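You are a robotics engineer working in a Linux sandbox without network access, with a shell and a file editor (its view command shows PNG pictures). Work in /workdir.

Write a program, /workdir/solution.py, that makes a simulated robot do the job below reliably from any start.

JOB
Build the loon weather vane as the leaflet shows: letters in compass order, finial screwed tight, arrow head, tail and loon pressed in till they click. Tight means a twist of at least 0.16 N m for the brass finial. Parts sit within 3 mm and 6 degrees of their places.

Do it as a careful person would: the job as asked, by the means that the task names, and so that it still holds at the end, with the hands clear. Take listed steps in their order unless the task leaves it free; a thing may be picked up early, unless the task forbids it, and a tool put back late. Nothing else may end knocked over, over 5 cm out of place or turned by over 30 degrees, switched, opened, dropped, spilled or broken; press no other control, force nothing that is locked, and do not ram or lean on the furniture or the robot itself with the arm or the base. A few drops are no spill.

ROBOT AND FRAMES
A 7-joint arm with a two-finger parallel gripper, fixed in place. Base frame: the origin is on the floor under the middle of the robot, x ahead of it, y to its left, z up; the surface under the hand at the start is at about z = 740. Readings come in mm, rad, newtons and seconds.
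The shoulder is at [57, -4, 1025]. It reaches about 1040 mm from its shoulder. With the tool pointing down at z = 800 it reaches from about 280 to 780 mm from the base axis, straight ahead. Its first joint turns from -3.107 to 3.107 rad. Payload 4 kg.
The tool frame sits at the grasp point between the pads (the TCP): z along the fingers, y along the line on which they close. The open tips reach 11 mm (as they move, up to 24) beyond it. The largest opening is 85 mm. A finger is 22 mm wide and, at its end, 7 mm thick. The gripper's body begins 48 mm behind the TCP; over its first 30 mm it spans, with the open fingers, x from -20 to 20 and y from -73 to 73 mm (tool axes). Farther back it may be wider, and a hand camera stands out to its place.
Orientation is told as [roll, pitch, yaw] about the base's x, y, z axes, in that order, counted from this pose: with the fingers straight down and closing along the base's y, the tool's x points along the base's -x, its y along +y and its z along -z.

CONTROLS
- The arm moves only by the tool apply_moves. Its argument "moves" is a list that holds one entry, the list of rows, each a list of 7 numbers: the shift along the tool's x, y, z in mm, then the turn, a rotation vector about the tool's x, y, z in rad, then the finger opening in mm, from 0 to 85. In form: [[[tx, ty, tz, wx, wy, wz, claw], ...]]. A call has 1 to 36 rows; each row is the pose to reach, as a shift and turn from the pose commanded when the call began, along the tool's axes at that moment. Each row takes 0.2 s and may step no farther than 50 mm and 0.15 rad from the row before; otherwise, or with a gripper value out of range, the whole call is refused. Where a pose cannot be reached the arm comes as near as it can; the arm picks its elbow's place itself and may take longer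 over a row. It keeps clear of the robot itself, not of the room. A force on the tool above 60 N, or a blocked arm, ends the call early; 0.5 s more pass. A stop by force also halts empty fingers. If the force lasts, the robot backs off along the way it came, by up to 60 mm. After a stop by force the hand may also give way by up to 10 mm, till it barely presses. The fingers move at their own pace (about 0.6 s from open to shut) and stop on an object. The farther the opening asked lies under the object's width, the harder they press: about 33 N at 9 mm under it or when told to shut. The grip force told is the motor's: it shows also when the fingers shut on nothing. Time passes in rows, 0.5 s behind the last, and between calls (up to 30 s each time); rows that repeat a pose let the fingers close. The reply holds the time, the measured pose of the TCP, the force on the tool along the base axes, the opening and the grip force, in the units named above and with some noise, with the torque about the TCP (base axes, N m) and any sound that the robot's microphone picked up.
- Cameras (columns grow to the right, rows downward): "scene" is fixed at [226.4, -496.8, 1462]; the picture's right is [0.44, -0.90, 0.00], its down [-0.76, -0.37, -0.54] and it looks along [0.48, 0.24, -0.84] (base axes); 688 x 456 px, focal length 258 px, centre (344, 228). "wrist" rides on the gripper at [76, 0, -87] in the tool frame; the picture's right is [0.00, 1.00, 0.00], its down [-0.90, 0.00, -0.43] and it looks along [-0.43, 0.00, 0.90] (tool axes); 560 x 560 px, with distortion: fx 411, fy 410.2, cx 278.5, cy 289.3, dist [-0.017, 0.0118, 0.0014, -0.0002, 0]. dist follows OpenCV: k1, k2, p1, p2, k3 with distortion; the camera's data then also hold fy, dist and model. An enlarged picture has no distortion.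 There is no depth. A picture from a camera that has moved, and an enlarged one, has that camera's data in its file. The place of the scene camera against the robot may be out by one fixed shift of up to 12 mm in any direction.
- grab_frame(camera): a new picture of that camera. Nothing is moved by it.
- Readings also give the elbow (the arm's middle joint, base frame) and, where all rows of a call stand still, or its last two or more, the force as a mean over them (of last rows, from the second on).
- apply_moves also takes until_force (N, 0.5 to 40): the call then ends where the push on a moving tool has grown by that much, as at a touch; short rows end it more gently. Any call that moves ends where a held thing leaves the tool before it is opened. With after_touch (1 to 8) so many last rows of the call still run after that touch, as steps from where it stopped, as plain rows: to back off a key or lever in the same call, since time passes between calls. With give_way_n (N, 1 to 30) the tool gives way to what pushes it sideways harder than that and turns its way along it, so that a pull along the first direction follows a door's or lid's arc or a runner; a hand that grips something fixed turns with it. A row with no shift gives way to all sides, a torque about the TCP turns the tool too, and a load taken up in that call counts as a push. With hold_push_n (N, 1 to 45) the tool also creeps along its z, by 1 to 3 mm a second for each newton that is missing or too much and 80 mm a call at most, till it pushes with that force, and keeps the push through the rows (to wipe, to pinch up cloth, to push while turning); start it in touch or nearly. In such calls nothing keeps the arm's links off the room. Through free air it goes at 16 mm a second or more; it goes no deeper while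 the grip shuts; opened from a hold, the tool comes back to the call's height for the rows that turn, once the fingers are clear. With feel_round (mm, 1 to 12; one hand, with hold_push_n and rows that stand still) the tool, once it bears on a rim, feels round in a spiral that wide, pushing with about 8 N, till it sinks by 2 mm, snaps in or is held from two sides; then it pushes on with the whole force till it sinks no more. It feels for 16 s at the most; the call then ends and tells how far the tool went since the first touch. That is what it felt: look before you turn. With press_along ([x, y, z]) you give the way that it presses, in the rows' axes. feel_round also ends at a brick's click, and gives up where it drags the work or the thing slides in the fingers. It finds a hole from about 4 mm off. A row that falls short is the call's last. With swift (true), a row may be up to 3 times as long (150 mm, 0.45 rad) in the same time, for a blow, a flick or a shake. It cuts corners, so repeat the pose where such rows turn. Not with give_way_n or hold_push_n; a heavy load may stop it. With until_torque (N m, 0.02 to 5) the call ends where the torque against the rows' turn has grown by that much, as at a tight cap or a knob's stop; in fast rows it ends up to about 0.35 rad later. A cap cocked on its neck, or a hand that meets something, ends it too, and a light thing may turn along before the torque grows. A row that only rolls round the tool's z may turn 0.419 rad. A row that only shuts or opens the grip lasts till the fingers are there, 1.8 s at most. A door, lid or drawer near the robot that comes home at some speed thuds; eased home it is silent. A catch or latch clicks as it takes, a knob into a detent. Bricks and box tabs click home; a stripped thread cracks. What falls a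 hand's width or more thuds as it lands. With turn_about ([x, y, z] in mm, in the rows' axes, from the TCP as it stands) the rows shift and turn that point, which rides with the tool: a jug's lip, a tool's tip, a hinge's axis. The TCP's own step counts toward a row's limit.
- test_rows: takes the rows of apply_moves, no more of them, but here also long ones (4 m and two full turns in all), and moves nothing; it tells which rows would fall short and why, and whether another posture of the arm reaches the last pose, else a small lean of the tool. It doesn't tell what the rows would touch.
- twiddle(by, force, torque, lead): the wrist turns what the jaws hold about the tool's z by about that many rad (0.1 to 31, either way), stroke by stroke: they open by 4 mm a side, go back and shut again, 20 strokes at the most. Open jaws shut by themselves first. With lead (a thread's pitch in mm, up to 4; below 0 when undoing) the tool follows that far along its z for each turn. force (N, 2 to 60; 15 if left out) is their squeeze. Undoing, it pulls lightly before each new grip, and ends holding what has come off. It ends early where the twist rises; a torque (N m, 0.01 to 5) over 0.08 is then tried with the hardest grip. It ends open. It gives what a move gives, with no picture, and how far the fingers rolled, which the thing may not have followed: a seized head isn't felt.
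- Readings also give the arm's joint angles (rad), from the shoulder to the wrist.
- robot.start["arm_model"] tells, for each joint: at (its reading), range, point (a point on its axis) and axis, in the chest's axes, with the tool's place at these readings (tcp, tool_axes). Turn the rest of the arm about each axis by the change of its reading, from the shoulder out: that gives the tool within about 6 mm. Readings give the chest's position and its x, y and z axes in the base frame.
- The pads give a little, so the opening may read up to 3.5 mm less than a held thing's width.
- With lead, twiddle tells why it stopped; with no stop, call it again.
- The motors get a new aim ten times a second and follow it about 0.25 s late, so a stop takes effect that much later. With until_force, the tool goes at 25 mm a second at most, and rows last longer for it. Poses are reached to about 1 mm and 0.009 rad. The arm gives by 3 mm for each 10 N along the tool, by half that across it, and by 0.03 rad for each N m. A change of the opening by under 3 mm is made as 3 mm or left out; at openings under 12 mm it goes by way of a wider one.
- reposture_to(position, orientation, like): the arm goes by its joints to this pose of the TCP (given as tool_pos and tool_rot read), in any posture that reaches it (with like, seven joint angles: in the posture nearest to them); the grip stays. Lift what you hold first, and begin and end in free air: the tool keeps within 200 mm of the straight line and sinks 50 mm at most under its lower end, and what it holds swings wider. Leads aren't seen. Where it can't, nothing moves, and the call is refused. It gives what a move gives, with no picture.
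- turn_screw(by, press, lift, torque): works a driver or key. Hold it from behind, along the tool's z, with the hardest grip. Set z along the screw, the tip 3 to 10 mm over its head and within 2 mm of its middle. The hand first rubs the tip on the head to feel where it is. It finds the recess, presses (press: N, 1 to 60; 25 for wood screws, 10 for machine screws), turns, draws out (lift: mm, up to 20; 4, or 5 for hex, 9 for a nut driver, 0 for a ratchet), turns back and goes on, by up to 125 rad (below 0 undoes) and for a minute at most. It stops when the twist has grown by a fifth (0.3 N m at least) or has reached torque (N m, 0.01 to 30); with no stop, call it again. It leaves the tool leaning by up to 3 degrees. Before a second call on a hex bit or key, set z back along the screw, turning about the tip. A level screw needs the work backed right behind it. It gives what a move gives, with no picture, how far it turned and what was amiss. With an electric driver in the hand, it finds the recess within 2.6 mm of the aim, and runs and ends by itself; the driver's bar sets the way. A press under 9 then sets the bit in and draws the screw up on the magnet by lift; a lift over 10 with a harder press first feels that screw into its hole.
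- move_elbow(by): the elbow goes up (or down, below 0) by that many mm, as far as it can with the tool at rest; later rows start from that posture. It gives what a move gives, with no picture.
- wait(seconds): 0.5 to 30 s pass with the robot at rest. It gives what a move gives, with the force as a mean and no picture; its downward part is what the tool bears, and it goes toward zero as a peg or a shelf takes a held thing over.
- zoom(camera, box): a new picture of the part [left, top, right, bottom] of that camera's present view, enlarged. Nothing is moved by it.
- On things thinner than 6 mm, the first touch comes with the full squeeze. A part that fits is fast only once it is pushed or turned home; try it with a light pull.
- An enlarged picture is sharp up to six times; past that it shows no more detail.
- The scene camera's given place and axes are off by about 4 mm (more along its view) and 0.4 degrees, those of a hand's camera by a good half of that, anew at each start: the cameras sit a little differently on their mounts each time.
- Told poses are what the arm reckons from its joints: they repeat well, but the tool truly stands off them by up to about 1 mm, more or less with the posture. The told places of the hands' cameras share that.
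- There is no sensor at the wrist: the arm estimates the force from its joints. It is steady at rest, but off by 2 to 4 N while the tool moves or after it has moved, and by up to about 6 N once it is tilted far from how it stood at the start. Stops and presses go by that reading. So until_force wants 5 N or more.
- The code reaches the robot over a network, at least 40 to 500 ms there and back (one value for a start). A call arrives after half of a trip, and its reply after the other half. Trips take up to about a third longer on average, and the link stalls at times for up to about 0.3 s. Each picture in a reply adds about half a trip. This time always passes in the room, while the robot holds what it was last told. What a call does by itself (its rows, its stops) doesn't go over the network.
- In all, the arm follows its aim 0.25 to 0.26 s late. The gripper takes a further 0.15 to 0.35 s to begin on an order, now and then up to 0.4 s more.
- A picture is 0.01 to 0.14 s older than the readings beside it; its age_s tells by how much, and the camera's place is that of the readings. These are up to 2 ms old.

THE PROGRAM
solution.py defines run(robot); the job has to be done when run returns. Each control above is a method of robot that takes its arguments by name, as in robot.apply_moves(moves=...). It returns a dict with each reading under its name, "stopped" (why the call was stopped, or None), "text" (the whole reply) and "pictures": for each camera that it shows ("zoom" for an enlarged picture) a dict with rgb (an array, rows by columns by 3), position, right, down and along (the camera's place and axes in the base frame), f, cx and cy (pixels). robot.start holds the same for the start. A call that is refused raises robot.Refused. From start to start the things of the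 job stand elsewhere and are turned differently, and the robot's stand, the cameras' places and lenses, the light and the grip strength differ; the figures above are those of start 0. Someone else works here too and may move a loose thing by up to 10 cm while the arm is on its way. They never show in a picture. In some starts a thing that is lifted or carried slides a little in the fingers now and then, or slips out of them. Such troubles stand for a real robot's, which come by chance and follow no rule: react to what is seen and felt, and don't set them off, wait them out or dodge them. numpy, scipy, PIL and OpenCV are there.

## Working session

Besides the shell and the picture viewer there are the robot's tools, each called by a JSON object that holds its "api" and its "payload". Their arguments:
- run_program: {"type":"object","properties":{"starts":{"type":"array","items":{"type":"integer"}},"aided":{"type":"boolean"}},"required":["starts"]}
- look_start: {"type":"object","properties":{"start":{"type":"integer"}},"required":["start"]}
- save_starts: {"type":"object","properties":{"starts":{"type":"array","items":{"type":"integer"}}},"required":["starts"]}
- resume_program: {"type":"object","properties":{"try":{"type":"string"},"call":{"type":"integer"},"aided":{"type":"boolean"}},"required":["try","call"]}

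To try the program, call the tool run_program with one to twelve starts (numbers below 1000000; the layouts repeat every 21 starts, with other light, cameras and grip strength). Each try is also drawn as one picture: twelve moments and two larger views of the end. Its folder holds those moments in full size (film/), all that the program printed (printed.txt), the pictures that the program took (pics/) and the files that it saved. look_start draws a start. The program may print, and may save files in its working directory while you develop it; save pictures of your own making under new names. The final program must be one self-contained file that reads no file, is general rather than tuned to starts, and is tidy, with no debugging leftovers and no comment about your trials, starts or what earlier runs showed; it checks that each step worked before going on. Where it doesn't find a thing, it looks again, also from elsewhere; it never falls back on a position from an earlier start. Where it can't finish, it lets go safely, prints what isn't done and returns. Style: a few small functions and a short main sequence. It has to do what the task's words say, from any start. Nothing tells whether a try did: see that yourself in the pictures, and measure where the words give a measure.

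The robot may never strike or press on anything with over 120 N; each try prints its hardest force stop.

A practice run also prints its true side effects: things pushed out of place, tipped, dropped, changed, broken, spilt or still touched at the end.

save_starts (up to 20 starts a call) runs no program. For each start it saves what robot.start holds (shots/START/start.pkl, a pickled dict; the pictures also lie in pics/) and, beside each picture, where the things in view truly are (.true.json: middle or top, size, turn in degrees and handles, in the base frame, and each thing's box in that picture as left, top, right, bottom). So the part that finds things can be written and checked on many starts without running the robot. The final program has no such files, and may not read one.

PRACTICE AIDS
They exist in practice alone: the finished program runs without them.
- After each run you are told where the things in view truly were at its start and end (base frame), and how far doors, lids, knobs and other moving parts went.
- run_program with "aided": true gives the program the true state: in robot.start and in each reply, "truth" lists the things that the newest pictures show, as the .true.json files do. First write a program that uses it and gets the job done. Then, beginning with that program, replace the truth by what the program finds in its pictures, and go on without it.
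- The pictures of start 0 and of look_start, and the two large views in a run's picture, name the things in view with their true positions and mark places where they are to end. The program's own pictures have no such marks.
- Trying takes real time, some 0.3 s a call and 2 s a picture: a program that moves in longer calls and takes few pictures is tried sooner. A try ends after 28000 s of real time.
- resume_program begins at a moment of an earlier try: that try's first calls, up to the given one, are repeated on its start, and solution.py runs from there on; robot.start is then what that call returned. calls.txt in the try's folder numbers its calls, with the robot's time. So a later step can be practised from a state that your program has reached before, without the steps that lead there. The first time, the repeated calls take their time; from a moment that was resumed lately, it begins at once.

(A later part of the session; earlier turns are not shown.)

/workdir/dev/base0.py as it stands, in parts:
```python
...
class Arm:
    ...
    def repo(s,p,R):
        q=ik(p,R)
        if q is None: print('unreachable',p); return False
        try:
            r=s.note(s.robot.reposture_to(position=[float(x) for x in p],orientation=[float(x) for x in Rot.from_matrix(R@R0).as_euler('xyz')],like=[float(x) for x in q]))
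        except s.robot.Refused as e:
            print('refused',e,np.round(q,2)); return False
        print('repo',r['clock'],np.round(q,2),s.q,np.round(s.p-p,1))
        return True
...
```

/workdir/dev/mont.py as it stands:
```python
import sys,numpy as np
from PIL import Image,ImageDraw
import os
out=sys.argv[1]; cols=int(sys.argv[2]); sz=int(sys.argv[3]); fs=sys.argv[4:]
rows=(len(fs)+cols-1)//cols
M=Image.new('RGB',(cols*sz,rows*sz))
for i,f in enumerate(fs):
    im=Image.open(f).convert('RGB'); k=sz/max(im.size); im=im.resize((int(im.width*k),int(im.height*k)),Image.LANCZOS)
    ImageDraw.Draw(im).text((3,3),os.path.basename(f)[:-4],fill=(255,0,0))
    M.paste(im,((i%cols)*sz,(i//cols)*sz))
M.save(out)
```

{"api": "run_program", "payload": {"starts": [2], "aided": true}}

```text
start 2: the program ran to its end; ended at 148 s after 89 calls; force stops 0; side effects: none; picture: runs/008_start2/film.png
truly, at the start (base frame, mm): weather vane mast middle [492.0, 305.0, 858.0], turned 98.0 degrees; large copper ball middle [326.0, 175.0, 765.0], turned 170.0 degrees; compass cross middle [604.0, 656.0, 750.0], turned 32.0 degrees; north letter middle [335.0, 475.0, 780.0], turned -90.0 degrees; east letter middle [335.0, 615.0, 780.0], turned -90.0 degrees; south letter middle [335.0, 405.0, 780.0], turned -90.0 degrees; west letter middle [335.0, 545.0, 781.0], turned -90.0 degrees; small copper ball middle [279.0, 19.0, 758.0], turned 119.0 degrees; long brass sleeve middle [335.0, -12.0, 761.0], turned -80.0 degrees; arrow shaft middle [590.0, 5.0, 754.0], turned 68.0 degrees; white bearing ring middle [358.0, 107.0, 744.0], turned -171.0 degrees; brass finial middle [271.0, 411.0, 754.0], turned 60.0 degrees; arrow head middle [468.0, -66.0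, 777.0], turned -82.0 degrees; loon figure middle [452.0, 45.0, 804.0], turned -82.0 degrees; arrow tail middle [436.0, 158.0, 776.0], turned -82.0 degrees; letter holder middle [335.0, 510.0, 752.0], turned -90.0 degrees
truly, at the end (base frame, mm): weather vane mast middle [492.0, 305.0, 858.0], turned 98.0 degrees; large copper ball middle [326.0, 175.0, 765.0], turned 170.0 degrees; compass cross middle [604.0, 656.0, 750.0], turned 32.0 degrees; north letter middle [335.0, 475.0, 780.0], turned -90.0 degrees; east letter middle [335.0, 615.0, 780.0], turned -90.0 degrees; south letter middle [335.0, 405.0, 780.0], turned -90.0 degrees; west letter middle [335.0, 545.0, 781.0], turned -90.0 degrees; small copper ball middle [279.0, 19.0, 758.0], turned 119.0 degrees; long brass sleeve middle [335.0, -12.0, 761.0], turned -80.0 degrees; arrow shaft middle [590.0, 5.0, 754.0], turned 68.0 degrees; white bearing ring middle [358.0, 107.0, 744.0], turned -171.0 degrees; brass finial middle [271.0, 411.0, 754.0], turned 60.0 degrees; arrow head middle [417.0, -195.0, 755.0], turned -82.0 degrees; loon figure middle [494.0, -175.0, 746.0], turned -87.0 degrees; ornament holder middle [450.0, 51.0, 763.0], turned -82.0 degrees; leaflet middle [821.0, 154.0, 873.0], turned -90.0 degrees
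repo 6.3 [ 0.94  0.44  0.    1.12 -0.    1.58 -0.04] [ 0.942  0.44   0.007  1.117 -0.005  1.583 -0.037] [-0.2 -0.3 -0.2]
no reach [468. -66. 777.]
repo 14.8 [ 0.44 -0.32  0.    2.04  0.28  1.05  2.48] [ 0.447 -0.321  0.017  2.035  0.271  1.054  2.489] [-0.3 -0.5  0. ]
no reach [436. 158. 776.]
repo 21.3 [0.25 0.09 0.   1.68 0.27 1.07 2.42] [0.314 0.086 0.084 1.67  0.25  1.07  2.44 ] [ 0.9 -0.4  0.3]
repo 31.1 [1.43 0.24 0.   1.51 0.46 1.35 1.62] [ 1.417  0.243 -0.005  1.503  0.454  1.354  1.628] [-0.1  0.1 -0.4]
repo 51.0 [-0.13  0.23  0.    1.42 -0.    1.49 -1.31] [-0.082  0.225  0.061  1.426 -0.017  1.489 -1.29 ] [-0.2  0.5 -0.1]
arrow head [-3.1, -0.3, -0.1] 9.9 26.4
{'name': 'arrow head', 'centre': [417.0, -195.0, 755.0], 'size': [66.0, 10.0, 45.0], 'yaw': -82.0, 'tilt': 25, 'foot_top_z': [721.0, 790.0]}
repo 75.9 [ 0.11  0.2   0.    1.47 -0.    1.48 -1.55] [ 0.115  0.194  0.002  1.466  0.002  1.48  -1.543] [-0.2  0.4 -0.3]
loon figure [-2.2, -0.2, -2.0] 12.2 26.9
{'name': 'loon figure', 'centre': [494.0, -175.0, 746.0], 'size': [94.0, 12.0, 65.0], 'yaw': -87.0, 'tilt': 90, 'foot_top_z': [740.0, 752.0]}
repo 101.4 [ 0.35  0.21  0.    1.44 -0.    1.49 -1.78] [ 0.319  0.213 -0.037  1.44   0.007  1.487 -1.789] [-0.2  0.3  0.3]
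arrow tail [-0.9, -1.7, 0.0] 9.9 26.6
{'name': 'arrow tail', 'centre': [452.0, -258.0, 765.0], 'size': [76.0, 10.0, 50.0], 'yaw': -95.0, 'tilt': 0, 'foot_top_z': [740.0, 790.0]}
repo 134.3 [ 0.37 -0.25  0.    1.94  0.15  1.19  2.62] [ 0.332 -0.248 -0.024  1.936  0.145  1.19   2.63 ] [0.4 0.2 0.3]
repo 146.1 [ 0.12 -0.18  0.    1.94 -0.01  0.94  0.02] [ 0.098 -0.185 -0.017  1.943 -0.014  0.944  0.03 ] [-0.3 -0.4  0.2]
{'name': 'ornament holder', 'centre': [450.0, 51.0, 763.0], 'size': [260.0, 44.0, 46.0], 'yaw': -82.0, 'tilt': 0, 'foot_top_z': [740.0, 786.0]} {'name': 'letter holder', 'centre': [335.0, 510.0, 752.0], 'size': [270.0, 44.0, 25.0], 'yaw': -90.0, 'tilt': 0, 'foot_top_z': [740.0, 765.0]}
133.27645802497864
```

```bash
cd /workdir/runs/008_start2; python3 ../../dev/mont.py ../../v/a.png 4 400 gure_side.png tail_side.png shaft_side1.png shaft_side2.png s_side.png  head_held.png head_flat.png head_obl.png gure_held.png gure_flat.png gure_obl.png tail_held.png tail_flat.png tail_obl.png oholder.png oholder_top.png
```

```text
(no output)
```

View /workdir/v/a.png

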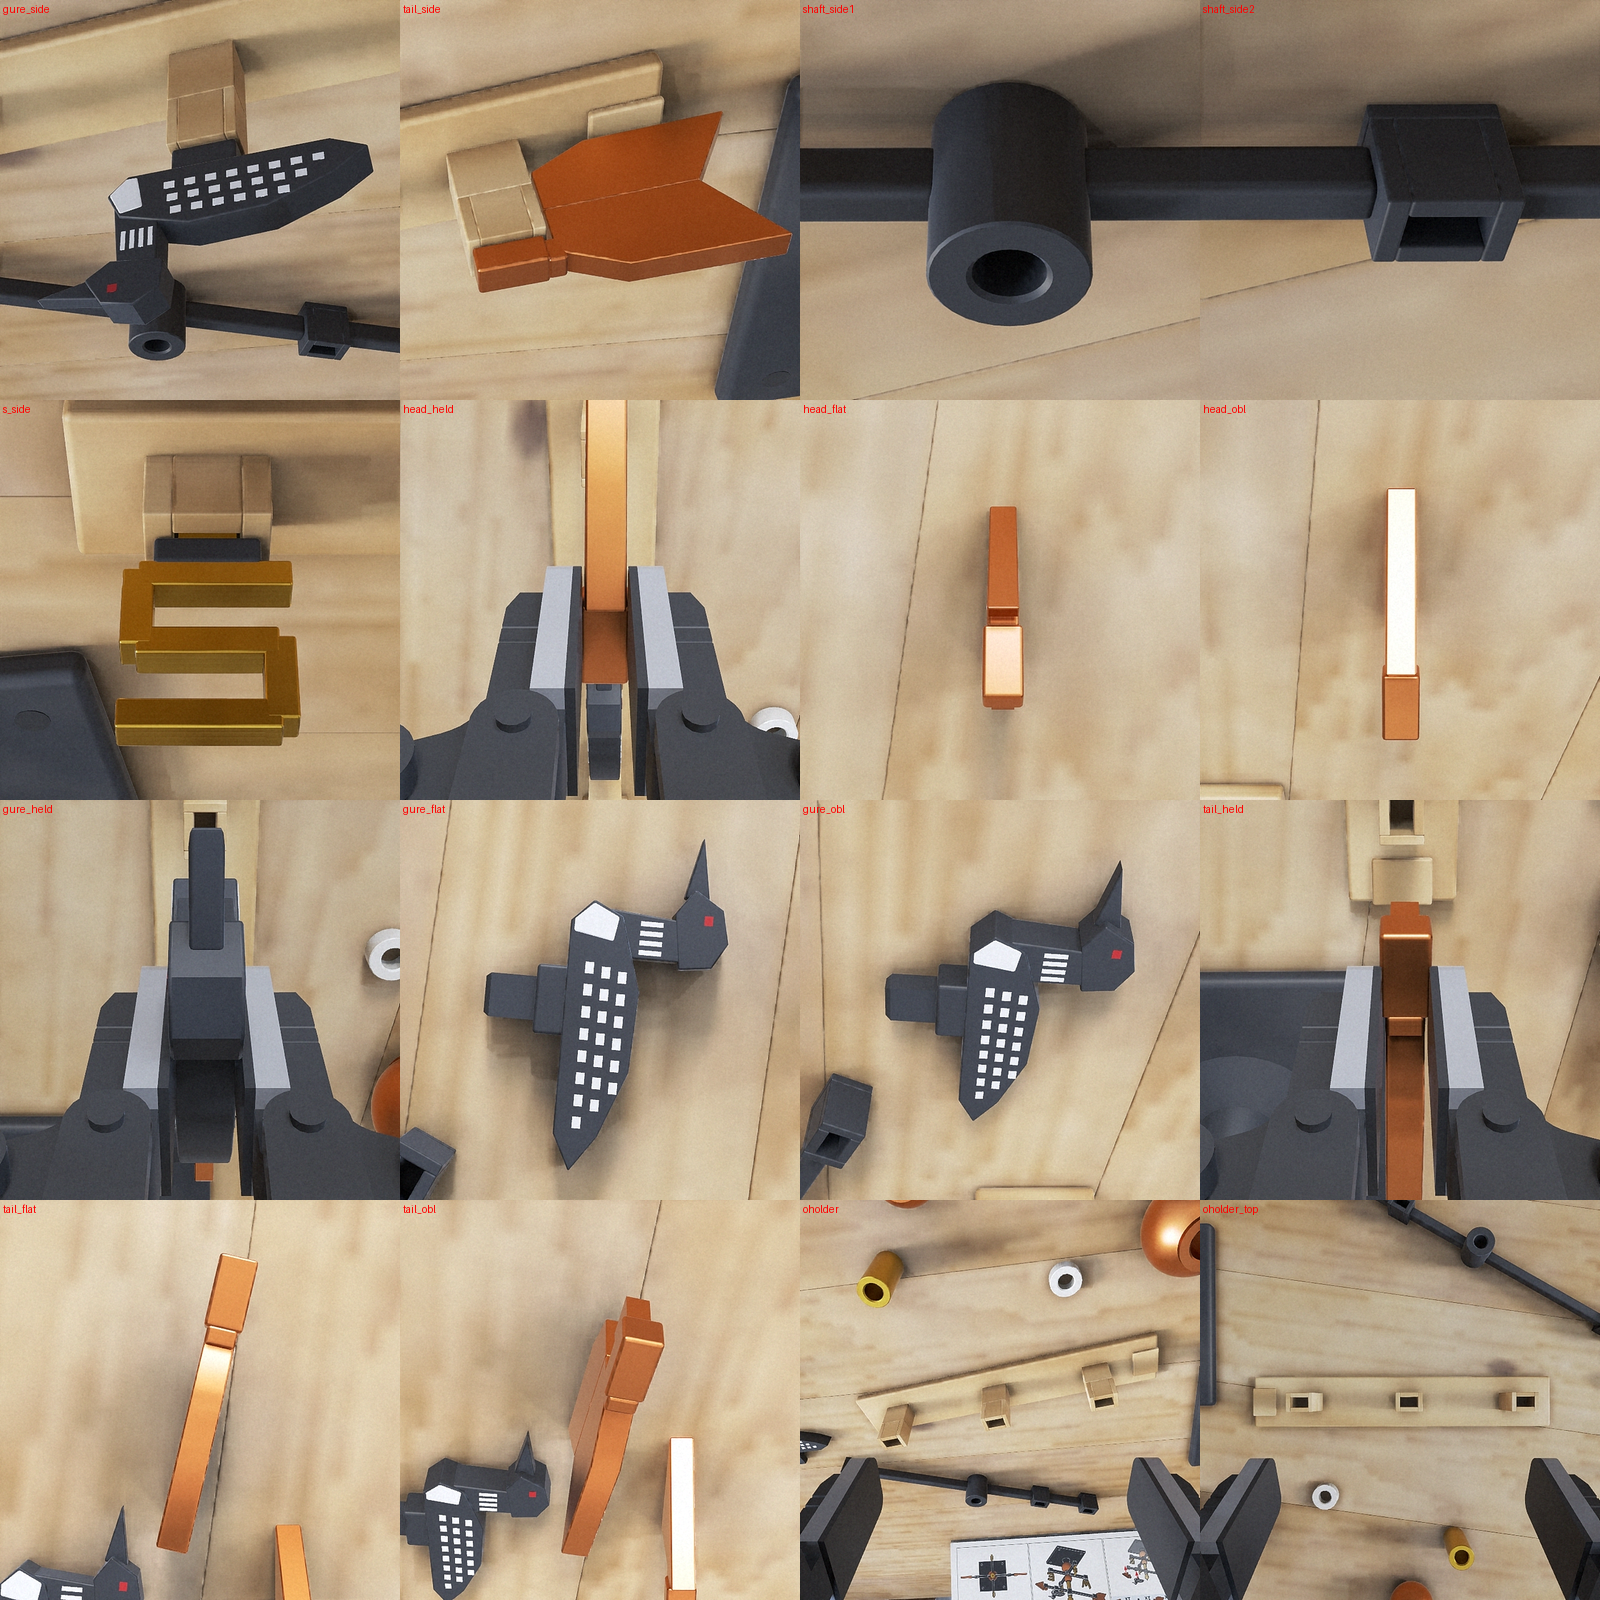

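```bash
cd /workdir; cat > dev/rect.py <<'EOF'
import pickle,numpy as np,cv2
def load(f): return pickle.load(open(f,'rb'))
def proj(pic,P):
    d=P-pic['position']; z=d@pic['along']
    return np.stack([pic['cx']+pic['f']*(d@pic['right'])/z, pic['cy']+pic.get('fy',pic['f'])*(d@pic['down'])/z],-1)
def rect(pic,o,u,v,xr,yr,s=10,grid=5,gain=1.):
    xs=np.arange(xr[0],xr[1],1/s); ys=np.arange(yr[1],yr[0],-1/s)
    X,Y=np.meshgrid(xs,ys); P=np.array(o)+X[...,None]*np.array(u)+Y[...,None]*np.array(v)
    m=proj(pic,P).astype(np.float32)-0.5
    im=cv2.remap(pic['rgb'],m[...,0],m[...,1],cv2.INTER_CUBIC)
    im=(255*(im/255.)**(1/gain)).astype(np.uint8)
    ov=im.copy()
    for x in range(int(np.ceil(xr[0]/grid))*grid,int(xr[1]),grid):
        c=int(round((x-xr[0])*s)); cv2.line(ov,(c,0),(c,im.shape[0]),(0,0,255) if x%10==0 else (0,255,255),1)
        if x%10==0: cv2.putText(im,str(x),(c+2,12),0,0.45,(0,0,255),1); cv2.putText(ov,str(x),(c+2,12),0,0.45,(0,0,255),1)
    for y in range(int(np.ceil(yr[0]/grid))*grid,int(yr[1]),grid):
        c=int(round((yr[1]-y)*s)); cv2.line(ov,(0,c),(im.shape[1],c),(0,0,255) if y%10==0 else (0,255,255),1)
        if y%10==0: cv2.putText(im,str(y),(2,c-2),0,0.45,(0,0,255),1); cv2.putText(ov,str(y),(2,c-2),0,0.45,(0,0,255),1)
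    return cv2.addWeighted(im,0.65,ov,0.35,0)
def save(name,ims,cols):
    h=max(i.shape[0] for i in ims); rows=[]
    for k in range(0,len(ims),cols):
        r=ims[k:k+cols]; h=max(i.shape[0] for i in r)
        rows.append(np.hstack([np.pad(i,((0,h-i.shape[0]),(0,4),(0,0))) for i in r]))
    w=max(r.shape[1] for r in rows)
    cv2.imwrite(name,np.vstack([np.pad(r,((0,4),(0,w-r.shape[1]),(0,0))) for r in rows])[...,::-1])
def dirv(deg): a=np.radians(deg); return np.array([np.cos(a),np.sin(a),0])
Z=np.array([0,0,1.])
EOF
cat > dev/m1.py <<'EOF'
from rect import *
ims=[]
for k,n in [('s','south'),('n','north'),('w','west'),('e','east')]:
    d=load(f'../runs/008_start2/{k}_side.pkl'); t=d['truth'][n+' letter']; c=np.array(t['centre']); c[2]=750
    ims.append(rect(d['pic'],c-dirv(t['yaw']+90)*3.5,dirv(t['yaw']),Z,(-26,26),(-12,66),8))
d=load('../runs/008_start2/gure_flat.pkl'); t=d['truth']['loon figure']; c=np.array(t['centre']); c[2]=752
ims.append(rect(d['pic'],c,dirv(t['yaw']),-dirv(t['yaw']+90),(-52,52),(-38,38),8,gain=1.5))
d=load('../runs/008_start2/tail_side.pkl'); t=d['truth']['arrow tail']; c=np.array(t['centre'])
ims.append(rect(d['pic'],c-dirv(t['yaw']+90)*4,dirv(t['yaw']),Z,(-50,50),(-38,38),8))
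save('../v/a.png',ims[:4],4); save('../v/b.png',ims[4:],2)
a=cv2.imread('../v/a.png');b=cv2.imread('../v/b.png'); w=max(a.shape[1],b.shape[1]); cv2.imwrite('../v/a.png',np.vstack([np.pad(x,((0,0),(0,w-x.shape[1]),(0,0))) for x in (a,b)]))
EOF
cd dev; python3 m1.py
```

```text
(no output)
```

View /workdir/v/a.png

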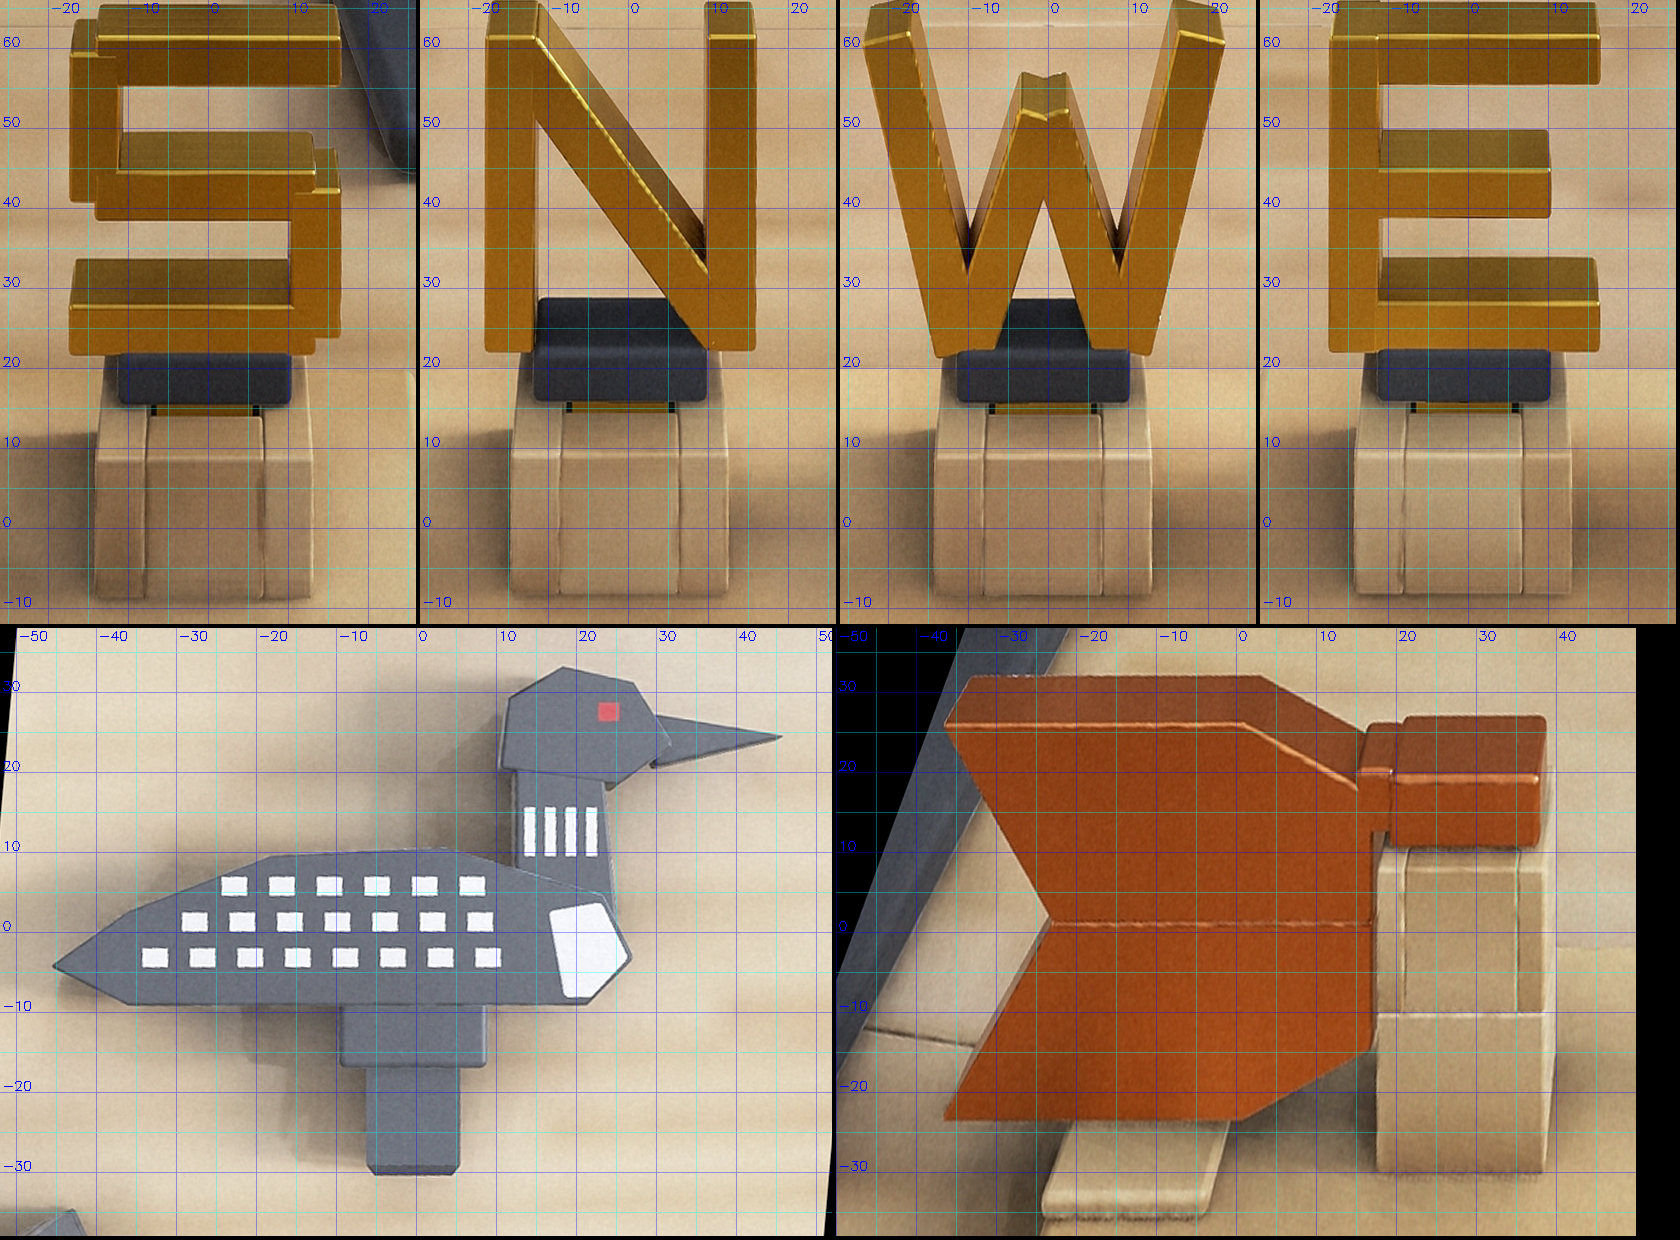

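```bash
cd /workdir/dev; cat > m2.py <<'EOF'
from rect import *
ims=[]
R='../runs/006_start0/'
def T(d,n): t=d['truth'][n]; return np.array(t['centre']),t['yaw']
d=load(R+'cross_hub.pkl'); c,y=T(d,'compass cross'); c[2]=760
ims.append(rect(d['pic'],c,dirv(y),dirv(y+90),(-20,20),(-20,20),10))
d=load(R+'cross_end0.pkl'); ims.append(rect(d['pic'],c,dirv(y),dirv(y+90),(78,118),(-20,20),10))
d=load(R+'cross_end2.pkl'); ims.append(rect(d['pic'],c,dirv(y),dirv(y+90),(-118,-78),(-20,20),10))
d=load(R+'cross_sidehub.pkl'); c[2]=740; ims.append(rect(d['pic'],c+12*dirv(y+90),dirv(y),Z,(-20,20),(-8,32),10,gain=1.6))
d=load(R+'shaft_top0.pkl'); c,y=T(d,'arrow shaft'); c[2]=763
ims.append(rect(d['pic'],c,dirv(y),dirv(y+90),(-155,-115),(-20,20),10))
d=load(R+'shaft_top2.pkl'); ims.append(rect(d['pic'],c,dirv(y),dirv(y+90),(52,92),(-20,20),10))
d=load(R+'shaft_top3.pkl'); ims.append(rect(d['pic'],c,dirv(y),dirv(y+90),(115,155),(-20,20),10))
d=load('../runs/008_start2/shaft_side2.pkl'); c,y=T(d,'arrow shaft'); c[2]=740; ims.append(rect(d['pic'],c+7*dirv(y+90),dirv(y),Z,(52,92),(-8,32),10,gain=1.8))
d=load(R+'fin_top.pkl'); c,y=T(d,'brass finial'); print(c,y); ims.append(rect(d['pic'],c,dirv(y),dirv(y+90),(-20,20),(-28,28),10))
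d=load('../runs/007_start2/head_flat.pkl'); c,y=T(d,'arrow head'); print(d['truth']['arrow head']); ims.append(rect(d['pic'],c+[0,0,4],dirv(y),dirv(y+90),(-36,40),(-28,28),10))
d=load('../runs/004_start2/mast960.pkl'); c,y=T(d,'weather vane mast'); c[2]=740;ims.append(rect(d['pic'],c,dirv(90),Z,(-20,20),(190,246),10))
save('../v/a.png',ims,4)
ims=[]
for f,zr in (('mast770',(0,70)),('mast830',(60,130))):
    d=load(f'../runs/004_start2/{f}.pkl'); ims.append(rect(d['pic'],c,dirv(90),Z,(-45,45) if zr[0]==0 else (-15,15),zr,6,gain=1.3))
for f,n,z,r in (('large_top','large copper ball',791,28),('small_top','small copper ball',775,20),('long _top','long brass sleeve',781,14),('white_top','white bearing ring',749,14)):
    d=load(R+f+'.pkl'); c,y=T(d,n); c[2]=z; ims.append(rect(d['pic'],c,dirv(0),dirv(90),(-r,r),(-r,r),8 if r>25 else 12))
save('../v/b.png',ims,3)
EOF
python3 m2.py
```

```text
[321.  89. 754.] 122.0
{'name': 'arrow head', 'centre': [682.0, 173.0, 749.0], 'size': [66.0, 10.0, 45.0], 'yaw': -89.0, 'tilt': 103, 'foot_top_z': [738.0, 759.0]}
```

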